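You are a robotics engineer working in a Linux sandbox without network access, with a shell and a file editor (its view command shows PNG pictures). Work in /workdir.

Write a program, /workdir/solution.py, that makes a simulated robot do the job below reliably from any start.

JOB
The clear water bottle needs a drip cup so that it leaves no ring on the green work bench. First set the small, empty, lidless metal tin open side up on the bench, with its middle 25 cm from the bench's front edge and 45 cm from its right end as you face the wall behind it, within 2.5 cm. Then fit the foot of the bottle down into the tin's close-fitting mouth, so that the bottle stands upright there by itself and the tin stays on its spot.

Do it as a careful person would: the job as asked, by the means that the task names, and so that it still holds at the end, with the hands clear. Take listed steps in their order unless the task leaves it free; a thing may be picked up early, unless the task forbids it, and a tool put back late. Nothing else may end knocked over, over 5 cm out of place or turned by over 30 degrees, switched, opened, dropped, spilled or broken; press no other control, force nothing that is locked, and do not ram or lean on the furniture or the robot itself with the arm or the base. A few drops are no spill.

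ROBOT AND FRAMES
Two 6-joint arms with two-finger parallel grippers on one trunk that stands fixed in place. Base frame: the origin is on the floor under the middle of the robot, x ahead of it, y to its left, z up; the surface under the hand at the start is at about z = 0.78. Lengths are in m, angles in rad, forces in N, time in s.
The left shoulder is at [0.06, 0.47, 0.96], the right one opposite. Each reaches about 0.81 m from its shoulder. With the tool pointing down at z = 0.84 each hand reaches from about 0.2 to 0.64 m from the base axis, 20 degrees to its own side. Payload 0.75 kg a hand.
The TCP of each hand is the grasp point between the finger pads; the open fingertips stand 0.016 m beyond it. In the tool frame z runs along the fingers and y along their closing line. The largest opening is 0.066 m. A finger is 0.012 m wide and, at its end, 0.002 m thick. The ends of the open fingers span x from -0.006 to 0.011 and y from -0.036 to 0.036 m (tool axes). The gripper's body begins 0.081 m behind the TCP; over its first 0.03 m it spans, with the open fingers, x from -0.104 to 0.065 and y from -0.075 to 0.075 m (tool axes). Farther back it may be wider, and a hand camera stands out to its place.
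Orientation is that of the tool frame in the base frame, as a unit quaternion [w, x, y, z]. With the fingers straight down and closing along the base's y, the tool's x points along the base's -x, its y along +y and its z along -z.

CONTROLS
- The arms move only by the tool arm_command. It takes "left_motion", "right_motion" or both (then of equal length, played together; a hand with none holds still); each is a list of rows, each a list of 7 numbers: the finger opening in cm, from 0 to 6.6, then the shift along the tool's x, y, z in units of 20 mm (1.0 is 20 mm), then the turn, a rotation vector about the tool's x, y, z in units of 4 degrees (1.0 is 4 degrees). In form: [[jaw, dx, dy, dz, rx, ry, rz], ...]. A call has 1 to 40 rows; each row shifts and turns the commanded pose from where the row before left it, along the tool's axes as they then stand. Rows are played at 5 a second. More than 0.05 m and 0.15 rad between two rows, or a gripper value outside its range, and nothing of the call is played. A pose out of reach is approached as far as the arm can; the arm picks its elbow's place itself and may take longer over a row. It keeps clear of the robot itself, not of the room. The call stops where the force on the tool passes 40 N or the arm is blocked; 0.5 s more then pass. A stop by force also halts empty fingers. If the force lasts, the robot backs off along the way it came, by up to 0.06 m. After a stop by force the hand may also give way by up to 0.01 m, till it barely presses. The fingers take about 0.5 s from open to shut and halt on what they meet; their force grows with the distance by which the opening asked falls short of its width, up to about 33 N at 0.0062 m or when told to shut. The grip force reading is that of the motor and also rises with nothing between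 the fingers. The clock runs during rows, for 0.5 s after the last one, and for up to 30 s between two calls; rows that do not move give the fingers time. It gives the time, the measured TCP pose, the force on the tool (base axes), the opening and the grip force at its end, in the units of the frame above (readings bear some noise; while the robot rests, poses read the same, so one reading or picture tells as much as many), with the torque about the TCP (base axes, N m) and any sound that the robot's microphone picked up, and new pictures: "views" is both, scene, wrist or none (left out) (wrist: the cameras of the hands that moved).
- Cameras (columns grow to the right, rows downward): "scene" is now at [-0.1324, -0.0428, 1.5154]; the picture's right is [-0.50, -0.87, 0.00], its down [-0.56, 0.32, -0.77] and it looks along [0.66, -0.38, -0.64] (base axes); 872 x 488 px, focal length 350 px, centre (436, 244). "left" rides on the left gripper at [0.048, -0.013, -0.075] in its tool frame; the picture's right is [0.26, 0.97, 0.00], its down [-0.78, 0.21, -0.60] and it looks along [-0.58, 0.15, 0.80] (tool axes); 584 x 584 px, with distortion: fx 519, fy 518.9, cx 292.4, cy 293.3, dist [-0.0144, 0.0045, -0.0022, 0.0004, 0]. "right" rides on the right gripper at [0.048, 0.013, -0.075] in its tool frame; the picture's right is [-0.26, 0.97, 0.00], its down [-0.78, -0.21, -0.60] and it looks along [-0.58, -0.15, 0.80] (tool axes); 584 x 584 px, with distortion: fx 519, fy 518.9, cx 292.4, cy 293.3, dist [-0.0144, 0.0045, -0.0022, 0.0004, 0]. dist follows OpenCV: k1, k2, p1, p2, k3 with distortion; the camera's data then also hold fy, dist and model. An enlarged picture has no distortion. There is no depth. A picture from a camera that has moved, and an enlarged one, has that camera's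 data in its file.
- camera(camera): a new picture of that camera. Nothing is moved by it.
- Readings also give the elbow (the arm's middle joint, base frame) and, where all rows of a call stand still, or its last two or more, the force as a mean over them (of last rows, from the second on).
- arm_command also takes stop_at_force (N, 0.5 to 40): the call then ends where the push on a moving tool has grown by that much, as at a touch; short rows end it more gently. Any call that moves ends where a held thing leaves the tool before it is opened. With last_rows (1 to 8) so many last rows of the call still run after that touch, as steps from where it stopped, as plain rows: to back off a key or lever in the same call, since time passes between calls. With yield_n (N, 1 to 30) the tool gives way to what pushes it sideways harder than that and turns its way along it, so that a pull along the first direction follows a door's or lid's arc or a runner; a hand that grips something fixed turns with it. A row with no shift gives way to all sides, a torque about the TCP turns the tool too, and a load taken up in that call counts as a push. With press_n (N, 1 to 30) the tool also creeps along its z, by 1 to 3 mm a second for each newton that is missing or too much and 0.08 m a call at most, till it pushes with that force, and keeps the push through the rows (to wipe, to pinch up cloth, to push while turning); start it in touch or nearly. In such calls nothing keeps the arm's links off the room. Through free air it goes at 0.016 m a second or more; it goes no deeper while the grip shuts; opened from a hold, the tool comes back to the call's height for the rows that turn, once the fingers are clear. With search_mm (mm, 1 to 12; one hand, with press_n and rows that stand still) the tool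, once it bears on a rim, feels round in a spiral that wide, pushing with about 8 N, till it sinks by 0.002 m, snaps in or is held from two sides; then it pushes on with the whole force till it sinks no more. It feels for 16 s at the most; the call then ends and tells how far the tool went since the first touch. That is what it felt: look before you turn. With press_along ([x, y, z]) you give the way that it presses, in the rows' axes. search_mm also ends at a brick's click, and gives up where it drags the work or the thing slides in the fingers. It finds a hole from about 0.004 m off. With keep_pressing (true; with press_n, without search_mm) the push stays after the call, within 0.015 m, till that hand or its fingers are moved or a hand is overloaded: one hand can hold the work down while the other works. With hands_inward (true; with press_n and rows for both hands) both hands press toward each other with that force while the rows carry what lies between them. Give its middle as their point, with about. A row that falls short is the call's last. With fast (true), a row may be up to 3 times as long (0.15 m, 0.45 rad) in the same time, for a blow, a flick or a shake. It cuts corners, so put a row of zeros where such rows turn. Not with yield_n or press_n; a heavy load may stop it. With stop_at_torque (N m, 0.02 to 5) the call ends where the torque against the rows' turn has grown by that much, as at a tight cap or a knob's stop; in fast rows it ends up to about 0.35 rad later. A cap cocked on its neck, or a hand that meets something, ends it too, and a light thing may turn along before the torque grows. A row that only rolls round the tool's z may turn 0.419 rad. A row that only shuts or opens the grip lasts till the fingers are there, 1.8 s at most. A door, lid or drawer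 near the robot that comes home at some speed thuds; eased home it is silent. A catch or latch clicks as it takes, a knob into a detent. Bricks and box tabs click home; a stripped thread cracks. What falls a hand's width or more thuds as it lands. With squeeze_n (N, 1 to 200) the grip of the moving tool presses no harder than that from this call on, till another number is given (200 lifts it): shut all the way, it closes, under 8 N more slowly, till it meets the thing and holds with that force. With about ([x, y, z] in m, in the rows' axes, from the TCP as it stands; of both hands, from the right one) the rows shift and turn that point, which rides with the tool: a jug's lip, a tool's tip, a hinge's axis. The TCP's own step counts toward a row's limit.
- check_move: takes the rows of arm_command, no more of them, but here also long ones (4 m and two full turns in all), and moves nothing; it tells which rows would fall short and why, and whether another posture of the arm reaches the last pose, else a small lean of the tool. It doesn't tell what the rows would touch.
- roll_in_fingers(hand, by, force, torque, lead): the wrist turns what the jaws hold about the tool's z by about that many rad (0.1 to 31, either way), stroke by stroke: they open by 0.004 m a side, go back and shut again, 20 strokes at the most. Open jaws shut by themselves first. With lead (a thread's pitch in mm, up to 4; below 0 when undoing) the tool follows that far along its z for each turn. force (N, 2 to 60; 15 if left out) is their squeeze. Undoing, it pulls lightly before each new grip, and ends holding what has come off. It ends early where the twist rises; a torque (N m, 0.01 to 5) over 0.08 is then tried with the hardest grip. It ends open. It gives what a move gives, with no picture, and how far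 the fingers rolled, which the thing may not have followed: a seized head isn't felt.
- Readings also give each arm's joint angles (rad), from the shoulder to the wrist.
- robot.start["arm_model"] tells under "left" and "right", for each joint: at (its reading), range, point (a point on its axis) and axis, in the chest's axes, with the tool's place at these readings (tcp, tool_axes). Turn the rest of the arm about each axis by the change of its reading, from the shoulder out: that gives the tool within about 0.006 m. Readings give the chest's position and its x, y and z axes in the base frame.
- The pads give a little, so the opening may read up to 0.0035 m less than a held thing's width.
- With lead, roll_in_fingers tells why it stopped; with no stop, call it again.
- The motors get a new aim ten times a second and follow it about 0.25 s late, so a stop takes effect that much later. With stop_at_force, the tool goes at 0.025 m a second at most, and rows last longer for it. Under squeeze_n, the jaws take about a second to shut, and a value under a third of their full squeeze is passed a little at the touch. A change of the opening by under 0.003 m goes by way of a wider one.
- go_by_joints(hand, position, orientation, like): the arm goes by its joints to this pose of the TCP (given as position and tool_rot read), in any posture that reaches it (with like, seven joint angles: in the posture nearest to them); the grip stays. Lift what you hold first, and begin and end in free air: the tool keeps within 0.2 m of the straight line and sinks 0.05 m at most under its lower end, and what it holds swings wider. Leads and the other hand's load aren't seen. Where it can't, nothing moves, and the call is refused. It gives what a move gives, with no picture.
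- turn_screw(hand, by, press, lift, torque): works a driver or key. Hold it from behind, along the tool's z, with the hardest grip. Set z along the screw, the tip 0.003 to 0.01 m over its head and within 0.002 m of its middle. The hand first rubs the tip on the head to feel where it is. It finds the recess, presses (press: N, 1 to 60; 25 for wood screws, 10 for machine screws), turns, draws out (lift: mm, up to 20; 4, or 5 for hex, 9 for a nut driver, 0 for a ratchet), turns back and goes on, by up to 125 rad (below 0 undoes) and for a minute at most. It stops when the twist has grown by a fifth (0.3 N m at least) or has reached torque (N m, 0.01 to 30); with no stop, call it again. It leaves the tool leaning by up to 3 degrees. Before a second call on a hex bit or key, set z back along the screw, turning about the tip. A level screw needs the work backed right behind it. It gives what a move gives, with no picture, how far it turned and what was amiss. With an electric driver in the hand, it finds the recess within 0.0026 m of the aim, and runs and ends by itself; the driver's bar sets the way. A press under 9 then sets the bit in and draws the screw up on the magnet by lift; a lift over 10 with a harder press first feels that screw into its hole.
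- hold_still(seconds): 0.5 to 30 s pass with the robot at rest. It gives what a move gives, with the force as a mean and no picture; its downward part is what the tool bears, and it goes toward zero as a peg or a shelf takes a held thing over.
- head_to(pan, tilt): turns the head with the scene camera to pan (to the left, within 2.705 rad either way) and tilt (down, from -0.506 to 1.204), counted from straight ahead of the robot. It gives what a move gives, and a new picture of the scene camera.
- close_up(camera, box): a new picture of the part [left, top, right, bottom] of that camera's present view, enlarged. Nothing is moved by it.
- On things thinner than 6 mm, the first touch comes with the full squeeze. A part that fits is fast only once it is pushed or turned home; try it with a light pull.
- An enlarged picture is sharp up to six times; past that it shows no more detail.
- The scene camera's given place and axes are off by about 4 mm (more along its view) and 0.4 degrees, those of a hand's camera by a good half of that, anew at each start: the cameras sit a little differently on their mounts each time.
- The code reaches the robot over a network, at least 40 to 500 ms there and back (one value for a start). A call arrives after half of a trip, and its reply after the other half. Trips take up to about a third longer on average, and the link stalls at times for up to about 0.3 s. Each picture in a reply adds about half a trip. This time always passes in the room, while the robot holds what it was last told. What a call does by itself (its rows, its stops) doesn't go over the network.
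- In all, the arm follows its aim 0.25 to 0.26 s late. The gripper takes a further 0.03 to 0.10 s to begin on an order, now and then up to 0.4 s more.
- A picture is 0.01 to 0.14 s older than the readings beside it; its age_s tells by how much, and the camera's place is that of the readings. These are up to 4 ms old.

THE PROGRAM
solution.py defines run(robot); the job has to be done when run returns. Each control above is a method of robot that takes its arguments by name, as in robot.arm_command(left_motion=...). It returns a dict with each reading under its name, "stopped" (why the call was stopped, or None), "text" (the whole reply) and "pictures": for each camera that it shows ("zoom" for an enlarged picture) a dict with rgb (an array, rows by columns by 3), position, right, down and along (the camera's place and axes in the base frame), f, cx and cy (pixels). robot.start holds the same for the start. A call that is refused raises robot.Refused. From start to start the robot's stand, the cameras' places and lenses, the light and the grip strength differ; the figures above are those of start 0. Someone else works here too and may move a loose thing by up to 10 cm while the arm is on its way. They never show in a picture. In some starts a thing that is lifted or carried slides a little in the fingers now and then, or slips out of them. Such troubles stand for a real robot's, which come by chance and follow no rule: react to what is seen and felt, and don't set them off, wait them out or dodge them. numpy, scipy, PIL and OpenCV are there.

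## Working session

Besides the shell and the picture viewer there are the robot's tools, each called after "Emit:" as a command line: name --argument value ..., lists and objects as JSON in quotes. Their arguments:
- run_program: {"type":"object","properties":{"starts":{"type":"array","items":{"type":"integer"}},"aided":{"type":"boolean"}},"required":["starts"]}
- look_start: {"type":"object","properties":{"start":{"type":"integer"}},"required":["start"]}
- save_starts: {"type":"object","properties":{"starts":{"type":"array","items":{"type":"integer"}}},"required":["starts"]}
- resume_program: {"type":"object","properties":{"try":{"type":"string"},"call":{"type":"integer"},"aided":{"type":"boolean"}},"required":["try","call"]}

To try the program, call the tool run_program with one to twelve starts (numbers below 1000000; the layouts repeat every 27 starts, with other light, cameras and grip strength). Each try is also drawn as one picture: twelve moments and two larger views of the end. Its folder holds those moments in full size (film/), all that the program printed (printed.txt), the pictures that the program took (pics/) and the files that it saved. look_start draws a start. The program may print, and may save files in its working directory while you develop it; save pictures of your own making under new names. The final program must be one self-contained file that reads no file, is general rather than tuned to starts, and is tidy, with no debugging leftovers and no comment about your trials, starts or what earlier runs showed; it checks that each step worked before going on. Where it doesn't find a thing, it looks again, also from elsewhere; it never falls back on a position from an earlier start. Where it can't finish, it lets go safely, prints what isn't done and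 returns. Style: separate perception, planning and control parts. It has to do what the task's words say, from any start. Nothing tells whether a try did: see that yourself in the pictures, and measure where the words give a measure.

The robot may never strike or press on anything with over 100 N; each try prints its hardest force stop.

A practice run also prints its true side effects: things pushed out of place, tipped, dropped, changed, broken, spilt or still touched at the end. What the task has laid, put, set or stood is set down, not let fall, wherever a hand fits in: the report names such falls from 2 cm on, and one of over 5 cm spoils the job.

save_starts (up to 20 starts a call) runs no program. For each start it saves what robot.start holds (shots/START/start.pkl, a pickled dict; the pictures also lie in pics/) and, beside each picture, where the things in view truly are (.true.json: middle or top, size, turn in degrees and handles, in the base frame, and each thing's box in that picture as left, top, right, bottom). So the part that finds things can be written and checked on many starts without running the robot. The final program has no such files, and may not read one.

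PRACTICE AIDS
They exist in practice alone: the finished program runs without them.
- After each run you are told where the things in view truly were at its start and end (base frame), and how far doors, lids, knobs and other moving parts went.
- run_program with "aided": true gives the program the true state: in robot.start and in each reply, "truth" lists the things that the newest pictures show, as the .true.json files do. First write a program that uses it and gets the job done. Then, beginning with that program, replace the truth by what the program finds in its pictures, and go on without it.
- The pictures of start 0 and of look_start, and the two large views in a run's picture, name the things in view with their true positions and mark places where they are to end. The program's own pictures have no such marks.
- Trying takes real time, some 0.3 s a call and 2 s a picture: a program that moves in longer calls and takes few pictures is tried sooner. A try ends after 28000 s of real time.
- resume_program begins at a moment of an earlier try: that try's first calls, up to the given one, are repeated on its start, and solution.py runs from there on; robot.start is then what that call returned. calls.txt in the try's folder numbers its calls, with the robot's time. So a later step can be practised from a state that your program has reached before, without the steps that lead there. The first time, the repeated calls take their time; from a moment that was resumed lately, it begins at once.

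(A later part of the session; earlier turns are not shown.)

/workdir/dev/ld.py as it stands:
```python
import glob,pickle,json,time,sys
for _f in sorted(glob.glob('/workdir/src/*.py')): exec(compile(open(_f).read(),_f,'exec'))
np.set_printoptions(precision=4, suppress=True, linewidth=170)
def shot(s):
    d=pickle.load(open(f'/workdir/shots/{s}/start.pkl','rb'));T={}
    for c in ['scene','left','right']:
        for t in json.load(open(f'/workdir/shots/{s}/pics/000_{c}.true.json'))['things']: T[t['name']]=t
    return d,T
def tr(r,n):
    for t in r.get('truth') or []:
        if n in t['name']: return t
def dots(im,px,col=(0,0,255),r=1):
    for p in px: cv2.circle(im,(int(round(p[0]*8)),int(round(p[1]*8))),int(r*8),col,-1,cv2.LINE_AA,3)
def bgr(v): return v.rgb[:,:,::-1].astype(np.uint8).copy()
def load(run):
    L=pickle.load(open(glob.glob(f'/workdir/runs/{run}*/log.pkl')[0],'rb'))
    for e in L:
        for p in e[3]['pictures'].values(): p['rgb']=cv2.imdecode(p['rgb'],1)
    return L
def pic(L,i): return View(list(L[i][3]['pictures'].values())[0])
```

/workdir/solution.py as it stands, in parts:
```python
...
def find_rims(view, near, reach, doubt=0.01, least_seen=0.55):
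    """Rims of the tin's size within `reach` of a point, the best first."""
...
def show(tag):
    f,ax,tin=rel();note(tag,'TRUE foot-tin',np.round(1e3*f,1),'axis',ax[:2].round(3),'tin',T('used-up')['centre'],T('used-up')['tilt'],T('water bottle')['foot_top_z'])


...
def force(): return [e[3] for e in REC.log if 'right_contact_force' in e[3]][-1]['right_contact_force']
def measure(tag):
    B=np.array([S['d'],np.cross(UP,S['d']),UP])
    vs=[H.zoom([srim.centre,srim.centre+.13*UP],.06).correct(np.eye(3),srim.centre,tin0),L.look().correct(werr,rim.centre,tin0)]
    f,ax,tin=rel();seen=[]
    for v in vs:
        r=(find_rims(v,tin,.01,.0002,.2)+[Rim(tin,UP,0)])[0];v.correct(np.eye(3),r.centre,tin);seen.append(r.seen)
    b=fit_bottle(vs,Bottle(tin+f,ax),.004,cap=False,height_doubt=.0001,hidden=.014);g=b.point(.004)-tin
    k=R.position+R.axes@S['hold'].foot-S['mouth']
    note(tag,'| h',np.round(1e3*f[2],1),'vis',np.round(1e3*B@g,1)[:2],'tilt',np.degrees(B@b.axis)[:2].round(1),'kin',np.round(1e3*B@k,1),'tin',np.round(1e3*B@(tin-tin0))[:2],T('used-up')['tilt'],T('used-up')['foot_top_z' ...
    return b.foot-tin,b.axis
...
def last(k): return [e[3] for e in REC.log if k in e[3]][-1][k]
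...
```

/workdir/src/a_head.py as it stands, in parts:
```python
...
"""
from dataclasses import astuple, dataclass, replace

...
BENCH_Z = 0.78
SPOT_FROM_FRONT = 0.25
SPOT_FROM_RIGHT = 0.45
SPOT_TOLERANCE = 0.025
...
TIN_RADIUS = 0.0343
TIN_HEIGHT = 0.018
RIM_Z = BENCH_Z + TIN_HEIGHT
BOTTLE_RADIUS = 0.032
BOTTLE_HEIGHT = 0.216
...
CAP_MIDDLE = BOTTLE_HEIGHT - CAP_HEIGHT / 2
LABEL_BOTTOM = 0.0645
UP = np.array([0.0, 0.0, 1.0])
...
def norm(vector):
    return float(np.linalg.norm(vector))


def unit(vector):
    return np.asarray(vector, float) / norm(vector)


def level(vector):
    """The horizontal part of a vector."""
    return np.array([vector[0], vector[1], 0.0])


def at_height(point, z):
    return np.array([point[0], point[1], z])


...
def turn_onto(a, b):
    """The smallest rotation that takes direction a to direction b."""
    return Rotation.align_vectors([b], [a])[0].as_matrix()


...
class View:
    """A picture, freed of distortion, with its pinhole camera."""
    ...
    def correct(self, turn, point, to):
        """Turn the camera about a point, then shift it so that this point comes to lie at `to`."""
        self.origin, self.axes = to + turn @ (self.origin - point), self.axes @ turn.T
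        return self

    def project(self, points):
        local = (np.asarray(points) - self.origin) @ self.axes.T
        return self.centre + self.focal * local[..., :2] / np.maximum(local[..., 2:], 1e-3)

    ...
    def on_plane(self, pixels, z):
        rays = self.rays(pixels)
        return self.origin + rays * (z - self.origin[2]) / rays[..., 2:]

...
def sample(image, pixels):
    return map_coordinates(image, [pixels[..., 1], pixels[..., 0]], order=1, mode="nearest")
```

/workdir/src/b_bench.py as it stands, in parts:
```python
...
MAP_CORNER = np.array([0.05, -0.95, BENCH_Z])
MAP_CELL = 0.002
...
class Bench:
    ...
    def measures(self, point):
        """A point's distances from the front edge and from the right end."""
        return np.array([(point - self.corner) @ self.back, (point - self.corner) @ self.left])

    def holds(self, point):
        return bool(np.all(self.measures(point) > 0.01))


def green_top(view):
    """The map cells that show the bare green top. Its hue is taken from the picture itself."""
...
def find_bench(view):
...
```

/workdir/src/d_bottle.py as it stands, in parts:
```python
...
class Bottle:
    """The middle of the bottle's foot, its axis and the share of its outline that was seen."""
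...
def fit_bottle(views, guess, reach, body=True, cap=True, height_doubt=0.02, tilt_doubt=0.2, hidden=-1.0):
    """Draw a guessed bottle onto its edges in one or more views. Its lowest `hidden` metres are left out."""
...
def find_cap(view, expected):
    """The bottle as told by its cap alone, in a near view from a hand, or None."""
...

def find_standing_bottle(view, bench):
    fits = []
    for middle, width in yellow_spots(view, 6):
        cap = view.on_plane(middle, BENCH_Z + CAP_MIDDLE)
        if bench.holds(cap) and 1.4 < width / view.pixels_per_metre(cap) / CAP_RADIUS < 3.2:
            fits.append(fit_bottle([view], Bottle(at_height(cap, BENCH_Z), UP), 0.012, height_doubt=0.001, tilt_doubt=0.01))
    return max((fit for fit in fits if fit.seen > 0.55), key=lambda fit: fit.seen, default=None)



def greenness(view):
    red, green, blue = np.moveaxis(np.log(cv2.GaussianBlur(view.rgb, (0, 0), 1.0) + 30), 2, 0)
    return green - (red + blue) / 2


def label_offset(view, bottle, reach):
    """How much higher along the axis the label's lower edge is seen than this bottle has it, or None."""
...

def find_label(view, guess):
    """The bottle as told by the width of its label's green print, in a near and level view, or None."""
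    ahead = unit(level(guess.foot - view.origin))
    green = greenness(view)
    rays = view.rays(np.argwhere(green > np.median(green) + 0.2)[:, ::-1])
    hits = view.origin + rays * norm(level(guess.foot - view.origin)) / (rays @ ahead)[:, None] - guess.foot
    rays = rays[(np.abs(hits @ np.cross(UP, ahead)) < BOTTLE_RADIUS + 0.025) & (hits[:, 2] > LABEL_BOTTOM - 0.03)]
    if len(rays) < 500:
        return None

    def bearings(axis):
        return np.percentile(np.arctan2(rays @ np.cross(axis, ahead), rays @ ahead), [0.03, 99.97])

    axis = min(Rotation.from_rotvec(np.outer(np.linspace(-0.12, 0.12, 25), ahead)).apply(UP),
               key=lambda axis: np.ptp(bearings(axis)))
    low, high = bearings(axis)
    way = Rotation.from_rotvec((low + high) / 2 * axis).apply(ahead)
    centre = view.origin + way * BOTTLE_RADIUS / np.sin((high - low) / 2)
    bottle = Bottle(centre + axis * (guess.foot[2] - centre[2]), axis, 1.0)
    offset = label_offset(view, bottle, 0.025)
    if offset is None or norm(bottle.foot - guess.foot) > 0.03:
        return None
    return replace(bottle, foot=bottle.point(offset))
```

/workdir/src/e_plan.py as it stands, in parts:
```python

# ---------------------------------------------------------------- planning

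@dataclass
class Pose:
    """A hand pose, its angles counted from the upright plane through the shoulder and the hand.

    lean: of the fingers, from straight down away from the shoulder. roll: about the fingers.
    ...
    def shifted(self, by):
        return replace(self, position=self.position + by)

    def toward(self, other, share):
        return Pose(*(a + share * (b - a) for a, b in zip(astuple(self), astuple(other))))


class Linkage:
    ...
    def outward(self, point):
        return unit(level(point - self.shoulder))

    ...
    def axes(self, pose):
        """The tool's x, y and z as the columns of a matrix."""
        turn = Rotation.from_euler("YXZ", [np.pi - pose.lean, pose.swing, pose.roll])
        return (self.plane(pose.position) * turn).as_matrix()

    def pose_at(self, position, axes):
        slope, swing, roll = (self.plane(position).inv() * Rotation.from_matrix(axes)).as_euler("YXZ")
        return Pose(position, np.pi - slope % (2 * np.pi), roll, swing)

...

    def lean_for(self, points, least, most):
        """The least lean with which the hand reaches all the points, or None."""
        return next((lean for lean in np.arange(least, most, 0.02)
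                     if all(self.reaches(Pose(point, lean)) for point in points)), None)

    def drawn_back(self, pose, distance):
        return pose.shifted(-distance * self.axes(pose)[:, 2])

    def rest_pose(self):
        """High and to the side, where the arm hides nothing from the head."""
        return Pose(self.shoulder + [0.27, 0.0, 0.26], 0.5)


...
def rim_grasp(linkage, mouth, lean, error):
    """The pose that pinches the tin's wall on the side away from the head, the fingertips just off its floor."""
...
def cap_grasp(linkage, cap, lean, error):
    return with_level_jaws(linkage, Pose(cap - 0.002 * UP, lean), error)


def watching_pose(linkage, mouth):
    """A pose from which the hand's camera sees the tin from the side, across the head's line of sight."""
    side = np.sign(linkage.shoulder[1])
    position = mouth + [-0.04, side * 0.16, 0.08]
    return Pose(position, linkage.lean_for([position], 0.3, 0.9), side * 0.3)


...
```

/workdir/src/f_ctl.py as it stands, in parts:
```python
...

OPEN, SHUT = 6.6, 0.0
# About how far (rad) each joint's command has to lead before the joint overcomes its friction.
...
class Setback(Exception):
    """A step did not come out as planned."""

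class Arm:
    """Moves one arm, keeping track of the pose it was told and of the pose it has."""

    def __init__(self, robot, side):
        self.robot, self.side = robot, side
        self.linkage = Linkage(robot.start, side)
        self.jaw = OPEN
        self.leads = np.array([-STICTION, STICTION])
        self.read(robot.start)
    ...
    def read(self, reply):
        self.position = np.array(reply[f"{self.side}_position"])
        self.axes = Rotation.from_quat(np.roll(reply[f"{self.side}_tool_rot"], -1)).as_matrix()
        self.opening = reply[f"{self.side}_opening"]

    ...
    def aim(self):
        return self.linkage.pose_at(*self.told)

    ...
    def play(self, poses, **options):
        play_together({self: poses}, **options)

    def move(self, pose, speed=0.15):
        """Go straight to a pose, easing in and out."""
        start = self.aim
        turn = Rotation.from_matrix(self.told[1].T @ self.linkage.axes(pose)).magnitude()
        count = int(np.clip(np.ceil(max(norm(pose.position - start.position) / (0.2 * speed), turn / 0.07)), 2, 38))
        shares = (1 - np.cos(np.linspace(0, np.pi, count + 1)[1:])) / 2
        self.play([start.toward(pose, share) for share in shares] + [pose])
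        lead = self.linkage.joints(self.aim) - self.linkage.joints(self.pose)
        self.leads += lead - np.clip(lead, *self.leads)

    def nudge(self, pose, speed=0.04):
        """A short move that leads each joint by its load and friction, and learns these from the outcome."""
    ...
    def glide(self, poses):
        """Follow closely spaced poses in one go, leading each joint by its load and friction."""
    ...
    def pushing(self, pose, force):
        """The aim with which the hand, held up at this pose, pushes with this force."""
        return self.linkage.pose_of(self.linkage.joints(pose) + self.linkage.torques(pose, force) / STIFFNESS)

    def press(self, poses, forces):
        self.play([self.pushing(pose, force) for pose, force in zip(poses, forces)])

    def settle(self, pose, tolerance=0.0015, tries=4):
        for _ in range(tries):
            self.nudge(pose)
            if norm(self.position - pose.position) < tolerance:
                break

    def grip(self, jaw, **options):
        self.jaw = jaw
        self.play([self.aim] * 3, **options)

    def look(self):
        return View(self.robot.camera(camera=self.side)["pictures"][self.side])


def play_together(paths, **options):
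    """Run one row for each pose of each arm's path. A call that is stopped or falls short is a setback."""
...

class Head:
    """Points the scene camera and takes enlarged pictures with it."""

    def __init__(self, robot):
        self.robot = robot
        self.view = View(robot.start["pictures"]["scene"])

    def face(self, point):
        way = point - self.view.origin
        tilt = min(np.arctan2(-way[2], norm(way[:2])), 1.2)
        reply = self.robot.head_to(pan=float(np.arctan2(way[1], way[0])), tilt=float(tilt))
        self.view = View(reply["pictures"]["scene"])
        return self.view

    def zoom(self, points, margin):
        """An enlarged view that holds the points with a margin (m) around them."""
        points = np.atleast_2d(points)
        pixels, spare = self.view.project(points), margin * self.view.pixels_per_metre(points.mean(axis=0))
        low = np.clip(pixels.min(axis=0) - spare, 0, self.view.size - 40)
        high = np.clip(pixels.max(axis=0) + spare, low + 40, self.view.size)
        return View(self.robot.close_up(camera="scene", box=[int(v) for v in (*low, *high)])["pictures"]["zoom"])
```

```bash
cd /workdir; cat > src/d_fingers.py <<'E'


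# ---------------------------------------------------------------- perception: the fingers

# The line that bounds one open finger in its hand's camera, in the tool's frame.
FINGER_OUTLINE = np.array([[0.0124, 0.043, -0.016], [0.0046, 0.033, 0.016], [-0.0046, 0.033, 0.016],
                           [-0.0148, 0.0352, -0.016]])


def mount_error(view, position, axes):
    """How far a hand's camera sits from its given place, in the tool's frame, as told by the open fingers."""
    logs = np.log(cv2.GaussianBlur(view.rgb, (0, 0), 1.5) + 20)
    slopes = np.hypot(*(np.linalg.norm(np.gradient(logs, axis=axis), axis=2) for axis in (0, 1)))
    edges = np.sqrt(slopes.clip(max=0.15))
    finger = np.linspace(FINGER_OUTLINE[:-1], FINGER_OUTLINE[1:], 15).reshape(-1, 3)
    points = np.vstack([finger, finger * [1, -1, 1]])
    error = np.zeros(3)
    for step, count in ((0.0006, 25), (0.0002, 9)):
        errors = error + step * (np.indices((count,) * 3).reshape(3, -1).T - count // 2)
        scores = sample(edges, view.project(position + (points - errors[:, None]) @ axes.T)).mean(axis=1)
        error = errors[scores.argmax()]
    return error
E
python3 - <<'E'
exec(open('/workdir/dev/ld.py').read())
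E=[];ims=[]
for s in range(40):
    d,T=shot(s);row=[]
    for c in ('left','right'):
        v=View(d['pictures'][c]);p=np.array(d[c+'_position']);A=Rotation.from_quat(np.roll(d[c+'_tool_rot'],-1)).as_matrix()
        t=time.time();e=mount_error(v,p,A);t=time.time()-t;row.append(e)
        if c=='left':
            im=np.uint8(np.clip(bgr(v)*1.4,0,255));f=np.linspace(FINGER_OUTLINE[:-1], FINGER_OUTLINE[1:], 8).reshape(-1, 3)
            dots(im,v.project(p+(np.vstack([f,f*[1,-1,1]])-e)@A.T),r=2);ims.append(cv2.resize(np.hstack([im[100:300,20:170],im[190:390,400:550]]),None,fx=.66,fy=.66,interpolation=cv2.INTER_AREA))
    E.append(row)
E=1e3*np.array(E);print(E.mean(0),E.std(0),np.abs(E).max(0),t)
cv2.imwrite('my/m.png',np.vstack([np.hstack(ims[k:k+8]) for k in range(0,40,8)]))
L=load('031')
for i,e in enumerate(L):
    if e[0]=='camera' and e[2]['camera']=='left':
        m=[e[3] for e in L[:i+1] if 'left_position' in e[3]][-1]
        print(i,1e3*mount_error(pic(L,i),np.array(m['left_position']),Rotation.from_quat(np.roll(m['left_tool_rot'],-1)).as_matrix()))
print(E[0])
E
```

```text
[[-2.87  -0.855 -2.54 ]
 [-3.4   -0.205  0.075]] [[2.354  2.4372 2.8949]
 [2.119  1.3802 2.3391]] [[7.2 7.4 8. ]
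 [7.6 3.2 6.4]] 0.14931988716125488
5 [-2.8  0.6 -1.6]
8 [-3.   0.6 -1.6]
11 [-2.8  1.  -1.4]
14 [-2.6  1.  -1.6]
17 [-2.6  0.8 -1.6]
20 [-2.4  0.8 -1.8]
23 [-2.6  0.2 -1.6]
26 [-2.4  0.6 -0.6]
28 [-2.4  0.6 -0.6]
33 [-4.8  2.6  5.8]
[[-2.4  0.4 -1.8]
 [-5.4 -1.2  1. ]]
```

View /workdir/my/m.png

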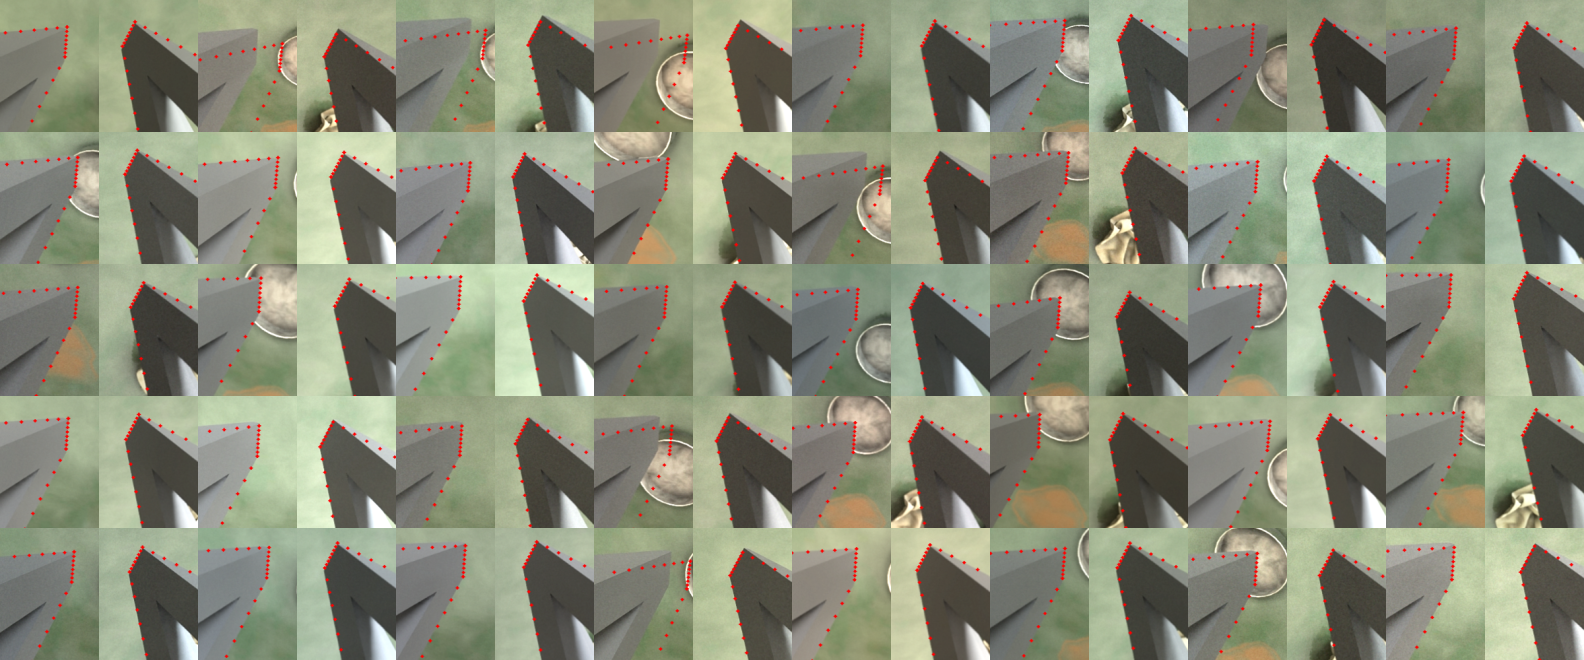

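```bash
cd /workdir; cat > src/d_fingers.py <<'E'


# ---------------------------------------------------------------- perception: the fingers

# The line that bounds one open finger in its hand's camera, in the tool's frame.
FINGER_OUTLINE = np.array([[0.0154, 0.043, -0.016], [0.0076, 0.033, 0.016], [-0.0016, 0.033, 0.016],
                           [-0.0118, 0.0352, -0.016]])


def mount_error(view, position, axes):
    """How far a hand's camera sits from its given place, in the tool's frame, as told by the open fingers."""
    channels = np.moveaxis(np.log(cv2.GaussianBlur(view.rgb, (0, 0), 1.5) + 20), 2, 0)
    edges = [np.linspace(a, b, 12)[1:-1] * [1, side, 1]
             for a, b in zip(FINGER_OUTLINE, FINGER_OUTLINE[1:]) for side in (-1, 1)]

    def contrast(edge, errors):
        pixels = view.project(position + (edge - errors[:, None]) @ axes.T)
        across = 2 * unit(pixels[0, -1] - pixels[0, 0])[::-1] * [1, -1]
        steps = [(sample(c, pixels + across) - sample(c, pixels - across)).clip(-0.3, 0.3) for c in channels]
        return np.sqrt(np.linalg.norm(np.median(steps, axis=2), axis=0))

    error = np.zeros(3)
    for step, count in ((0.0007, 21), (0.0002, 9)):
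        errors = error + step * (np.indices((count,) * 3).reshape(3, -1).T - count // 2)
        error = errors[sum(contrast(edge, errors) for edge in edges).argmax()]
    return error
E
python3 - <<'E'
s=open('/workdir/src/d_bottle.py').read()
s=s[:s.index('def find_label')]+'''def find_label(view, near):
    """The middle of the label's lower edge, as told by the ends of its green band in a near and level view."""
    ahead = unit(level(near - view.origin))
    aside = np.cross(UP, ahead)
    green = greenness(view)
    mask = cv2.morphologyEx(np.uint8(green > np.median(green) + 0.18), cv2.MORPH_OPEN, np.ones((3, 3), np.uint8))
    rays = view.rays(np.argwhere(mask)[:, ::-1])
    hits = view.origin + rays * norm(level(near - view.origin)) / (rays @ ahead)[:, None] - near
    rays = rays[(np.abs(hits @ aside) < BOTTLE_RADIUS + 0.02) & (np.abs(hits[:, 2]) < 0.03) & (rays[:, 2] > -0.05)]
    if len(rays) < 200:
        return None
    bearings = np.arctan2(rays @ aside, rays @ ahead)
    slopes = rays[:, 2] / np.linalg.norm(rays[:, :2], axis=1)
    ends = np.array([bearings.min(), bearings.max()])
    slope = np.mean([slopes[np.abs(bearings - end) < 0.01].min() for end in ends])
    way = np.cos(ends.mean()) * ahead + np.sin(ends.mean()) * aside + slope * UP
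    middle = view.origin + way * BOTTLE_RADIUS / np.sin(np.ptp(ends) / 2)
    return middle if norm(middle - near) < 0.035 else None
'''
open('/workdir/src/d_bottle.py','w').write(s)
exec(open('/workdir/dev/ld.py').read())
E=[];ims=[]
for s in range(40):
    d,T=shot(s);row=[]
    for c in ('left','right'):
        v=View(d['pictures'][c]);p=np.array(d[c+'_position']);A=Rotation.from_quat(np.roll(d[c+'_tool_rot'],-1)).as_matrix()
        t=time.time();e=mount_error(v,p,A);t=time.time()-t;row.append(e)
        if c=='left':
            im=np.uint8(np.clip(bgr(v)*1.4,0,255));f=np.linspace(FINGER_OUTLINE[:-1], FINGER_OUTLINE[1:], 8).reshape(-1, 3)
            dots(im,v.project(p+(np.vstack([f,f*[1,-1,1]])-e)@A.T),r=2);ims.append(cv2.resize(np.hstack([im[100:300,20:170],im[190:390,400:550]]),None,fx=.5,fy=.5,interpolation=cv2.INTER_AREA))
    E.append(row)
E=1e3*np.array(E);print(E.mean(0),E.std(0),np.abs(E).max(0),t)
cv2.imwrite('my/m.png',np.vstack([np.hstack(ims[k:k+8]) for k in range(0,40,8)]))
L=load('031')
for i,e in enumerate(L):
    if e[0]=='camera' and e[2]['camera']=='left':
        m=[e[3] for e in L[:i+1] if 'left_position' in e[3]][-1];p,A=np.array(m['left_position']),Rotation.from_quat(np.roll(m['left_tool_rot'],-1)).as_matrix()
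        q=find_label(pic(L,i),np.array([.4652,-.0811,.8585])) if i>24 else None
        print(i,1e3*mount_error(pic(L,i),p,A),q,q is not None and 1e3*A.T@(q-p))
E
```

```text
[[-0.7275 -0.3725 -2.115 ]
 [-0.8275 -0.17   -0.3075]] [[1.9362 1.9611 2.6601]
 [2.0824 1.3537 2.2587]] [[4.9 6.3 7.8]
 [4.9 3.3 6.1]] 0.1820688247680664
5 [ 0.4  0.5 -1.8] None False
8 [ 0.   0.7 -1.6] None False
11 [ 0.2  1.  -1.3] None False
14 [ 0.3  1.1 -1.3] None False
17 [ 0.5  0.7 -1.9] None False
20 [ 0.5  0.7 -1.7] None False
23 [ 0.3  0.2 -1.5] None False
26 [ 0.7  0.7 -0.5] [ 0.4659 -0.0823  0.8579] [-13.098   -5.4342  78.0945]
28 [ 0.5  0.9 -0.1] [ 0.4672 -0.0824  0.8603] [-13.4888  -3.8772  36.3611]
33 [-2.1  2.3  6.3] [ 0.4677 -0.0825  0.8679] [-20.3391  -2.2267 -14.9391]
```

View /workdir/my/m.png

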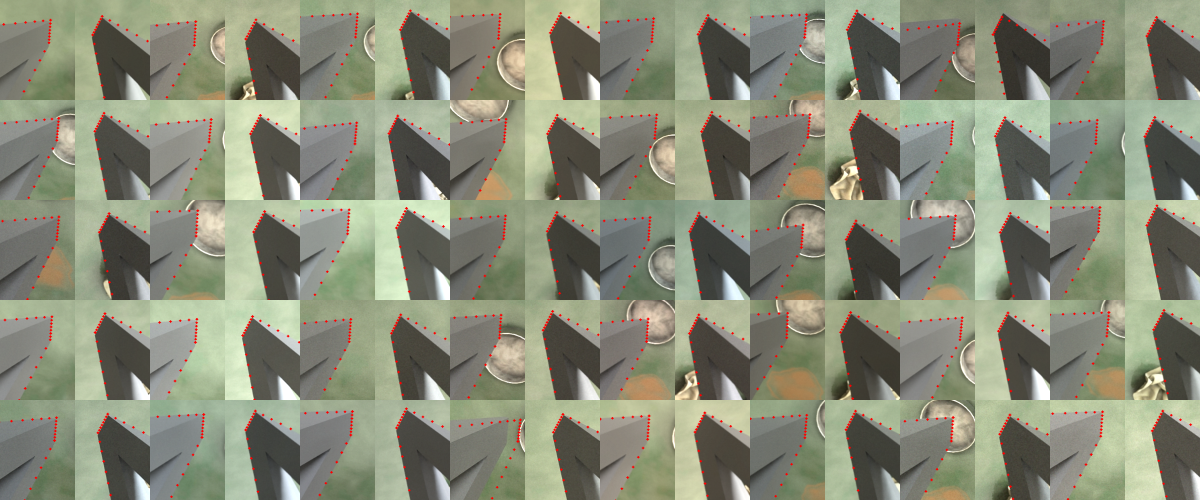

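```bash
cd /workdir; mkdir -p dev/old_src; cp src/*.py dev/old_src/
python3 - <<'E'
s=open('src/e_plan.py').read()
s=s[:s.index('def watching_pose')]+'''def body_grasp(label):
    """The pose, nearly level so that the gripper's body clears the bottle, that takes it round the label."""
    return Pose(label + (BODY_GRIP - LABEL_BOTTOM) * UP, 1.35)


def watching_pose(linkage, mouth):
    """A low pose from which the hand's camera sees the tin and the bottle's label from the side."""
    return Pose(mouth - 0.11 * linkage.outward(mouth) + 0.05 * UP, 0.7)


def overview_pose(linkage, point):
    return Pose(at_height(linkage.shoulder + 0.33 * linkage.outward(point), BENCH_Z + 0.32), 0.25)


@dataclass
class Hold:
    """A hand's pose and the bottle's at one moment, and how far above the foot the hand grips."""
    linkage: Linkage
    pose: Pose
    bottle: Bottle
    height: float

    def axis_at(self, pose):
        return self.linkage.axes(pose) @ self.linkage.axes(self.pose).T @ self.bottle.axis

    def bottle_at(self, pose):
        """Where the bottle is when the hand has this pose."""
        grip, axis = self.bottle.point(self.height) + pose.position - self.pose.position, self.axis_at(pose)
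        return Bottle(grip - self.height * axis, axis)

    def pose_for(self, foot, axis=UP):
        """The hand pose that gives the bottle this foot and axis."""
        pose = self.pose.shifted(foot + self.height * axis - self.bottle.point(self.height))
        return self.linkage.pose_at(pose.position, turn_onto(self.axis_at(pose), axis) @ self.linkage.axes(pose))


def rocking_axes(tilt, count=36):
    """Axes that spiral out from upright to this tilt, go round and spiral back."""
    shares = np.linspace(0, 1, count)
    tilts = tilt * np.minimum(5 * shares, 3 * (1 - shares)).clip(max=1)
    return [unit([t * np.cos(a), t * np.sin(a), 1]) for t, a in zip(tilts, 3.5 * np.pi * shares)]
'''
s=s.replace('''# ---------------------------------------------------------------- planning

''','''# ---------------------------------------------------------------- planning

BODY_GRIP = LABEL_BOTTOM + 0.012


''')
open('src/e_plan.py','w').write(s)

s=open('src/f_ctl.py').read()
old=s[s.index('    def press(self'):s.index('    def settle(self')]
s=s.replace(old,'')
old=s[s.index('    def grip(self'):s.index('    def look(self')]
s=s.replace(old,'''    def carry(self, pose, speed=0.05):
        """Go straight to a pose without sagging or rising on the way."""
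        start = self.pose
        count = int(np.clip(np.ceil(norm(pose.position - start.position) / (0.2 * speed)), 3, 38))
        self.glide([start.toward(pose, share) for share in eased(count)])
        self.settle(pose, 0.003, 2)

    def grip(self, jaw):
        self.jaw = jaw
        self.play([self.aim] * 3)

    def holds(self, widths):
        return self.jaw == SHUT and widths[0] < self.opening < widths[1]

    def park(self):
        """Open, draw back from whatever is near and go to rest."""
        rest = self.linkage.rest_pose()
        if self.jaw != OPEN:
            self.grip(OPEN)
        if self.position[2] < BENCH_Z + BOTTLE_HEIGHT + 0.01:
            self.move(self.linkage.drawn_back(self.pose, 0.08).shifted(0.03 * UP))
        if norm(self.position - rest.position) > 0.03:
            self.move(rest)

''')
s=s.replace('''        shares = (1 - np.cos(np.linspace(0, np.pi, count + 1)[1:])) / 2
        self.play([start.toward(pose, share) for share in shares] + [pose])''','''        self.play([start.toward(pose, share) for share in eased(count)] + [pose])''')
s=s.replace('''class Arm:''','''def eased(count):
    return (1 - np.cos(np.linspace(0, np.pi, count + 1)[1:])) / 2


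class Arm:''')
s=s.replace('''class Head:''','''def press_together(holds, foot, axes, forces):
    """Give the bottle these axes about its foot while each hand pushes along it with these forces."""
    paths = {}
    for arm, hold in holds.items():
        sunk = at_height(foot, hold.bottle_at(arm.pose).foot[2])
        paths[arm] = [arm.pushing(hold.pose_for(sunk, axis), -force * axis) for axis, force in zip(axes, forces)]
    play_together(paths)


def ease_off(arms):
    """Bring each arm's aim to where the hand is, so that it pushes no more."""
    play_together({arm: [arm.aim.toward(arm.pose, share) for share in eased(8)] for arm in arms})


class Head:''')
open('src/f_ctl.py','w').write(s)

s=open('src/b_bench.py').read()
s+='''

def bare_places(view, places, radius):
    """Those of the places around which the top is seen to be bare."""
    room = cv2.distanceTransform(cv2.medianBlur(np.uint8(green_top(view)[0]), 9), cv2.DIST_L2, 5) * MAP_CELL
    return [place for place in places if sample(room, (place - MAP_CORNER)[None, 1::-1] / MAP_CELL)[0] > radius]
'''
open('src/b_bench.py','w').write(s)
E
cat > src/g_look.py <<'E'


# ---------------------------------------------------------------- looking

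GAZES = np.array([[0.5, -0.1, BENCH_Z], [0.45, -0.35, BENCH_Z], [0.5, 0.15, BENCH_Z]])
# How far (rad) the head's and a hand's camera may be turned from their readings.
HEAD_DOUBT, HAND_DOUBT = 0.01, 0.1


class Lookout:
    """Finds the bench, the tin and the bottle, trying further viewpoints where one shows nothing."""

    def __init__(self, head, arms):
        self.head, self.arms = head, arms
        self.bench = next(filter(None, (find_bench(head.face(gaze)) for gaze in GAZES)), None)
        if self.bench is None:
            raise Setback("the bench's edges were not found")
        self.spot = at_height(self.bench.place(SPOT_FROM_FRONT, SPOT_FROM_RIGHT), RIM_Z)

    def views(self):
        area = [self.bench.place(back, left) for back in (0.0, 0.6) for left in (0.0, 0.9)]
        yield self.head.zoom(area, 0.0), HEAD_DOUBT
        for gaze in GAZES[::-1]:
            self.head.face(gaze)
            yield self.head.zoom(gaze + 0.1 * UP, 0.25), HEAD_DOUBT
        for arm in self.arms:
            arm.move(overview_pose(arm.linkage, self.spot))
            view = arm.look()
            arm.park()
            yield view, HAND_DOUBT

    def tin_near(self, point):
        view = self.head.zoom(point, 0.08)
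        rims = find_rims(view, point, 0.04, HEAD_DOUBT, 0.4)
        return view.on_plane(view.project(rims[0].centre), RIM_Z) if rims else None

    def tin(self):
        """The middle of the tin's mouth."""
        for view, doubt in self.views():
            for rim in find_rims(view, self.spot, 0.4, doubt, 0.3):
                rough = view.on_plane(view.project(rim.centre), RIM_Z)
                fine = self.tin_near(rough)
                if fine is not None or rim.seen > 0.8:
                    return rough if fine is None else fine
        raise Setback("no open tin was found")

    def bottle(self):
        for view, doubt in self.views():
            bottle = find_standing_bottle(view, self.bench, doubt)
            if bottle:
                return bottle
        raise Setback("no standing bottle was found")

    def off_spot(self, tin):
        return norm(level(tin - self.spot))


class Watch:
    """Measures the bottle against the tin's rim, from the head and from a hand beside the tin."""

    def __init__(self, head, arm, tin):
        self.head, self.arm, self.tin = head, arm, tin
        self.post = watching_pose(arm.linkage, tin)
        arm.move(self.post.shifted(0.04 * UP))
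        arm.settle(self.post, 0.004, 2)
        rims = find_rims(arm.look(), tin, 0.06, HAND_DOUBT)
        if not rims:
            raise Setback("the watching hand does not see the tin")
        self.correction = (turn_onto(rims[0].axis, UP), rims[0].centre, tin)

    def measure(self, guess, reach):
        """Find the tin anew, and the bottle within reach of a guess."""
        above = self.head.zoom([self.tin, self.tin + 0.13 * UP], 0.065)
        beside = self.arm.look().correct(*self.correction)
        rims = [find_rims(view, self.tin, 0.03, 0.0005, 0.25) for view in (above, beside)]
        if not all(rims):
            raise Setback("the tin is no longer seen under the bottle")
        self.tin = rims[0][0].centre
        beside.correct(np.eye(3), rims[1][0].centre, self.tin)
        bottle = guess
        for sideways, upward in ((reach, 0.025), (0.003, 0.005)):
            bottle = fit_bottle([above, beside], bottle, sideways, cap=False, height_doubt=0.0001, hidden=0.014)
            offset = label_offset(beside, bottle, upward)
            if bottle.seen < 0.3 or offset is None:
                raise Setback("the bottle is not seen over the tin")
            bottle.foot = bottle.point(offset)
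        return bottle
E
cat > src/h_job.py <<'E'


# ---------------------------------------------------------------- the job

ROUNDS = 12
# Openings (m) between which the shut fingers hold the tin's wall, the cap and the bottle's body.
ON_WALL, ON_CAP, ON_BODY = (0.0012, 0.01), (0.018, 0.036), (0.05, 0.065)
# How far from the spot the tin may be before and after the bottle goes in; both well within the tolerance.
PLACED_WITHIN, KEPT_WITHIN = 0.4 * SPOT_TOLERANCE, 0.7 * SPOT_TOLERANCE
ROOM_FOR_HAND = 0.11
TIN_LIFT, BOTTLE_LIFT = 0.012, TIN_HEIGHT + 0.012
SEATED_DEPTH = 0.009
UPRIGHT = np.radians(3)
PRESS_FORCE = 20.0


class Job:
    """The left hand places the tin. The right brings the bottle by its cap; both press it in."""

    def __init__(self, robot):
        self.left, self.right, self.head = Arm(robot, "left"), Arm(robot, "right"), Head(robot)
        self.lookout = None
        self.seated = False

    def park(self):
        self.left.park()
        self.right.park()

    def step(self):
        """Look at how things stand and do the next part of the job. True when nothing is left to do."""
        self.park()
        self.lookout = self.lookout or Lookout(self.head, (self.left, self.right))
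        tin, bottle = self.lookout.tin(), self.lookout.bottle()
        off_spot = self.lookout.off_spot(tin)
        if norm(level(bottle.foot - tin)) < TIN_RADIUS:
            if self.seated and off_spot < KEPT_WITHIN + 0.003:
                print("Done: the bottle stands in the tin, {:.1f} cm from the front edge and {:.1f} cm from the right end."
                      .format(*100 * self.lookout.bench.measures(tin)))
                return True
            self.stand_bottle_in_tin(tin, bottle, inside=True)
        elif off_spot < PLACED_WITHIN:
            self.stand_bottle_in_tin(tin, bottle)
        elif min(norm(level(bottle.foot - point)) for point in np.linspace(tin, self.lookout.spot)) < ROOM_FOR_HAND:
            self.set_bottle_aside(tin, bottle)
        else:
            self.place_tin(tin)
        return False

    # The tin.

    def place_tin(self, tin):
        arm, way = self.left, level(self.lookout.spot - tin)
        lean = arm.linkage.lean_for([tin, tin + way], 0.45, 1.0, margin=0.03)
        if lean is None:
            raise Setback("the tin is out of reach")
        for distance in (0.13, 0.06):
            arm.move(arm.linkage.drawn_back(Pose(tin, lean), distance))
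        rims = find_rims(arm.look(), tin, 0.05, HAND_DOUBT, 0.6)
        if not rims or norm(level(rims[0].centre - tin)) > 0.04:
            raise Setback("the tin is not where it was")
        error = turn_onto(rims[0].axis, UP)
        mouth = arm.position + error @ (rims[0].centre - arm.position)
        grasp, goal = (rim_grasp(arm.linkage, point, lean, error) for point in (mouth, mouth + way))
        arm.settle(grasp.shifted(0.025 * UP), 0.003)
        rims = find_rims(arm.look().correct(error, arm.position, arm.position), mouth, 0.02, 0.02, 0.3)
        if not rims or norm(level(rims[0].centre - mouth)) > 0.01:
            raise Setback("the tin is not under the fingers")
        arm.jaw = HALF_OPEN
        try:
            arm.settle(grasp, 0.002, 3)
            arm.grip(SHUT)
            for pose in (grasp, goal):
                if not arm.holds(ON_WALL):
                    raise Setback("the fingers do not hold the tin")
                arm.carry(pose.shifted(TIN_LIFT * UP))
        finally:
            if arm.holds(ON_WALL):
                arm.settle(replace(arm.pose, position=at_height(arm.position, goal.position[2])), 0.002, 2)
            arm.grip(HALF_OPEN)
            arm.nudge(arm.pose.shifted(0.035 * UP))

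    # The bottle.

    def take_bottle(self, bottle, goal):
        """Pinch the cap, checking on the way in that it stays where it was seen."""
        arm = self.right
        caps = [at_height(point, bottle.cap[2] + BOTTLE_LIFT + 0.01) for point in (bottle.cap, goal)]
        lean = arm.linkage.lean_for(caps, 0.85, 1.5, margin=0.01)
        if lean is None:
            raise Setback("the bottle is out of reach")
        arm.move(arm.linkage.drawn_back(Pose(bottle.cap, lean), 0.08))
        cap = bottle.cap
        for slack, distance in ((0.045, 0.04), (0.012, 0.0), (0.008, None)):
            seen = find_cap(arm.look(), bottle)
            if seen is None or norm(seen.cap - cap) > slack:
                raise Setback("the bottle is not where it was")
            if distance is not None:
                error = turn_onto(seen.axis, UP)
                cap = arm.position + error @ (seen.cap - arm.position)
                arm.settle(arm.linkage.drawn_back(cap_grasp(arm.linkage, cap, lean, error), distance), 0.002)
        arm.grip(SHUT)
        if not arm.holds(ON_CAP):
            raise Setback("the fingers do not hold the cap")
        return Hold(arm.linkage, arm.pose, bottle, CAP_MIDDLE)

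    def carry_bottle(self, hold, goal):
        """Lift the bottle just over the tin's height and bring it above the goal."""
        for point in (hold.bottle_at(self.right.pose).foot, goal):
            self.right.carry(hold.pose_for(at_height(point, BENCH_Z + BOTTLE_LIFT)))
            if not self.right.holds(ON_CAP):
                raise Setback("the bottle left the fingers")

    def put_bottle_down(self, hold, place):
        self.carry_bottle(hold, place)
        self.right.settle(hold.pose_for(at_height(place, BENCH_Z - 0.001)), 0.002, 3)

    def set_bottle_aside(self, tin, bottle):
        spot = self.lookout.spot
        places = [spot + distance * np.array([-np.sin(angle), -np.cos(angle), 0.0])
                  for distance in (0.15, 0.22) for angle in (0.0, 0.5, -0.5, 0.9)]
        places = [place for place in places if norm(level(place - tin)) > ROOM_FOR_HAND + 0.02]
        places = bare_places(self.head.face(GAZES[0]), places, BOTTLE_RADIUS + 0.01)
        if not places:
            raise Setback("there is no bare place for the bottle")
        self.put_bottle_down(self.take_bottle(bottle, places[0]), places[0])

    def stand_bottle_in_tin(self, tin, bottle, inside=False):
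        self.seated = False
        watch = Watch(self.head, self.left, tin)
        hold = self.take_bottle(bottle, tin)
        if not inside:
            try:
                self.carry_bottle(hold, tin)
                hold = self.enter_mouth(hold, watch)
            except Setback:
                if self.right.holds(ON_CAP):
                    self.put_bottle_down(hold, bottle.foot)
                raise
        self.seat(hold, watch)

    def remeasure(self, hold, watch, reach=0.006):
        pose = self.right.pose
        return replace(hold, pose=pose, bottle=watch.measure(hold.bottle_at(pose), reach))

    def enter_mouth(self, hold, watch):
        """Lower the foot, steered by sight, until its rounded edge rests in the tin's mouth."""
        arm = self.right
        hold = self.remeasure(hold, watch, 0.02)
        for _ in range(12):
            if self.lookout.off_spot(watch.tin) > KEPT_WITHIN:
                raise Setback("the tin has left its spot")
            gap = hold.bottle.foot - watch.tin
            centred = norm(level(gap)) < 0.002 and hold.bottle.tilt < UPRIGHT
            if centred and gap[2] < -0.0015:
                return hold
            if centred and gap[2] < 0.006:
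                arm.nudge(hold.pose_for(watch.tin - 0.003 * UP))
                press_together({arm: hold}, watch.tin, [UP] * 5, np.linspace(-3, 5, 5))
            else:
                arm.nudge(hold.pose_for(watch.tin + np.clip(norm(level(gap)), 0.003, 0.01) * UP))
            hold = self.remeasure(hold, watch)
        raise Setback("the foot did not find the tin's mouth")

    def seat(self, hold, watch):
        """Press the bottle home with both hands until it is seen deep in the tin, upright and on the spot."""
        for _ in range(4):
            try:
                body = self.take_body(hold.bottle, watch)
                self.press_home({self.right: hold, self.left: body}, watch.tin)
            except Setback as setback:
                print(f"While pressing, {setback}.")
            self.left.grip(OPEN)
            self.left.nudge(self.left.linkage.drawn_back(self.left.pose, 0.06))
            self.left.move(watch.post.shifted(0.02 * UP))
            self.left.settle(watch.post, 0.004, 2)
            hold = self.remeasure(hold, watch, 0.012)
            depth = watch.tin[2] - hold.bottle.foot[2]
            print(f"The foot is {1000 * depth:.0f} mm deep and the bottle leans {np.degrees(hold.bottle.tilt):.1f} degrees.")
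            self.seated = depth > SEATED_DEPTH and hold.bottle.tilt < UPRIGHT
            if self.seated and self.lookout.off_spot(watch.tin) < KEPT_WITHIN:
                return
        raise Setback("the bottle did not go home in the tin")

    def take_body(self, bottle, watch):
        """Close the left hand round the label. The open fingers clear it by a millimetre, so they go by sight."""
        arm = self.left
        label = watch.in_hand_frame(bottle.point(LABEL_BOTTOM))
        arm.move(arm.linkage.drawn_back(body_grasp(label), 0.09).shifted(0.01 * UP))
        mount = None
        for distance in (0.07, 0.035):
            arm.settle(arm.linkage.drawn_back(body_grasp(label), distance), 0.003, 2)
            view = arm.look()
            if mount is None:
                mount = mount_error(view, arm.position, arm.axes)
            view.origin += arm.axes @ mount
            label = find_label(view, label)
            if label is None:
                raise Setback("the label was not seen")
        for distance in (0.022, -0.002):
            arm.settle(arm.linkage.drawn_back(body_grasp(label), distance), 0.001 if distance > 0 else 0.004, 3)
        arm.grip(SHUT)
        if not arm.holds(ON_BODY):
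            raise Setback("the fingers did not hold the bottle's body")
        return Hold(arm.linkage, arm.pose, bottle, BODY_GRIP)

    def press_home(self, holds, tin):
        """Push down and rock the bottle round until it sinks no further."""
        foot = tin
        if self.lookout.off_spot(tin) > PLACED_WITHIN:
            for foot in np.linspace(tin, self.lookout.spot, 4)[1:]:
                press_together(holds, foot, [UP] * 2, [2.0] * 2)
        top = self.right.position[2]
        press_together(holds, foot, [UP] * 8, np.linspace(3, PRESS_FORCE, 8))
        for tilt in np.radians([4, 4, 5, 6]):
            before, axes = self.right.position[2], rocking_axes(tilt)
            press_together(holds, foot, axes, [PRESS_FORCE] * len(axes))
            if top - before > 0.007 and before - self.right.position[2] < 0.003:
                break
        ease_off(holds)


def run(robot):
    job = Job(robot)
    for _ in range(ROUNDS):
        try:
            if job.step():
                return
        except (Setback, robot.Refused) as setback:
            print(f"Looking again: {setback}.")
    with suppress(Setback, robot.Refused):
        job.park()
    print("Not done: the bottle does not stand in the tin on its spot.")
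E
python3 - <<'E'
import re
def sub(f,a,b):
    s=open(f).read();assert a in s,a;open(f,'w').write(s.replace(a,b))
sub('src/a_head.py','from dataclasses','from contextlib import suppress\nfrom dataclasses')
sub('src/b_bench.py','    def holds(','''    def place(self, from_front, from_right):
        return self.corner + from_front * self.back + from_right * self.left

    def holds(''')
sub('src/d_bottle.py','def find_standing_bottle(view, bench):','def find_standing_bottle(view, bench, doubt):')
sub('src/d_bottle.py','''            fits.append(fit_bottle([view], Bottle(at_height(cap, BENCH_Z), UP), 0.012, height_doubt=0.001, tilt_doubt=0.01))''','''            guess = Bottle(at_height(cap, BENCH_Z), UP)
            fits.append(fit_bottle([view], guess, 0.012, height_doubt=doubt / 10, tilt_doubt=doubt))''')
sub('src/e_plan.py','''    def lean_for(self, points, least, most):
        """The least lean with which the hand reaches all the points, or None."""
''','''    def lean_for(self, points, least, most, margin):
        """The least lean with which the hand reaches a margin beyond all the points, or None."""
        points = [point + margin * self.outward(point) for point in points]
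''')
sub('src/f_ctl.py','OPEN, SHUT = 6.6, 0.0','OPEN, HALF_OPEN, SHUT = 6.6, 4.0, 0.0')
sub('src/f_ctl.py','        self.settle(pose, 0.003, 2)\n','        self.settle(pose, 0.003)\n')
sub('src/g_look.py','''    def measure(''','''    def in_hand_frame(self, point):
        """A point near the tin, as the watching hand's readings have it."""
        return point + self.correction[1] - self.correction[2]

    def measure(''')
sub('src/g_look.py','find_rims(arm.look(), tin, 0.06, HAND_DOUBT)','find_rims(arm.look(), tin, 0.06, HAND_DOUBT, 0.4)')
E
cat > dev/rec2.py <<'E'


# ---- development recorder
import pickle, traceback, builtins
np.set_printoptions(precision=4, suppress=True, linewidth=200)
class Rec:
    def __init__(s, robot):
        s.r = robot; s.start = robot.start; s.Refused = robot.Refused; s.log = [('start', '', {}, robot.start)]; s.last = robot.start
    def __getattr__(s, name):
        f = getattr(s.r, name)
        def call(**kw):
            r = f(**kw)
            w = '/'.join(x.name for x in traceback.extract_stack()[:-1] if x.name not in ('play', 'play_together', 'wrap', '<genexpr>')).split('step/')[-1]
            s.log.append((name, w, kw, r)); s.last = r
            if name == 'arm_command':
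                for side in ('left', 'right'):
                    if side + '_motion' in kw:
                        note('MOVE', r['time'], side[0], w, r[side + '_position'], 'open', r[side + '_opening'], r[side + '_grasp_force'], 'F', np.round(r[side + '_contact_force']), r['stopped'] and 'STOP ' + r['stopped'] or '', *['SOUND ' + l for l in r['text'].split('\n') if 'sound' in l or 'heard' in l or 'reach' in l])
            elif r.get('truth'): note('TRUE', w, truth())
            return r
        return call
    def dump(s):
        out = []
        for n, w, kw, r in s.log:
            r = dict(r)
            r['pictures'] = {k: {**p, 'rgb': cv2.imencode('.png', p['rgb'])[1]} for k, p in (r.get('pictures') or {}).items()}
            out.append((n, w, kw, r))
        pickle.dump(out, open('log.pkl', 'wb'))
TRACE = []
def note(*a): TRACE.append(f"#{len(REC.log)-1} " + ' '.join(str(x) for x in a))
def T(n):
    for t in REC.last.get('truth') or []:
        if t['name'].startswith(n): return t
def truth():
    t, b, l = T('used-up'), T('water bottle'), T('lid'); o = ''
    if t: o += f"tin {t['centre']} {t['tilt']} "
    if b: o += f"bottle {b['centre']} {b['tilt']} "
    if t and b and l:
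        ax = unit(np.array(l['centre']) - b['centre']); o += f"gap {np.round(1e3*(b['centre'] - .1065*ax - t['centre'] - .009*UP))} {np.degrees(ax[:2]).round(1)}"
    return o
def print(*a): note('PRINT', *a); builtins.print(*a)
def spy(owner, name, show):
    f = getattr(owner, name) if owner else globals()[name]
    def wrap(*a, **k):
        r = f(*a, **k); note('SEE', name, show(a, r)); return r
    setattr(owner, name, wrap) if owner else globals().__setitem__(name, wrap)
spy(None, 'find_rims', lambda a, r: [(x.centre, np.degrees(x.axis[:2]).round(1), round(float(x.seen), 2)) for x in r[:1]])
spy(None, 'find_cap', lambda a, r: r and (r.cap, np.degrees(r.axis[:2]).round(1), round(float(r.seen), 2)))
spy(None, 'find_standing_bottle', lambda a, r: r and (r.foot, np.degrees(r.axis[:2]).round(1), round(float(r.seen), 2)))
spy(None, 'find_label', lambda a, r: (r, 'near', a[1]))
spy(None, 'mount_error', lambda a, r: 1e3 * r)
spy(None, 'find_bench', lambda a, r: r and r.place(.25, .45))
spy(Watch, 'measure', lambda a, r: ('gap', np.round(1e3 * (r.foot - a[0].tin), 1), np.degrees(r.axis[:2]).round(1), round(float(r.seen), 2), 'guess', np.round(1e3 * (a[1].foot - a[0].tin), 1), truth()))
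_run = run
def run(robot):
    global REC
    REC = Rec(robot); TRACE.clear()
    try: _run(REC)
    finally:
        REC.dump(); open('trace.txt', 'w').write('\n'.join(TRACE) + '\n')
E
cat src/*.py dev/rec2.py > solution.py; python3 -m pyflakes solution.py; python3 -c "import solution"
```

```text
python3.13: No module named pyflakes
```

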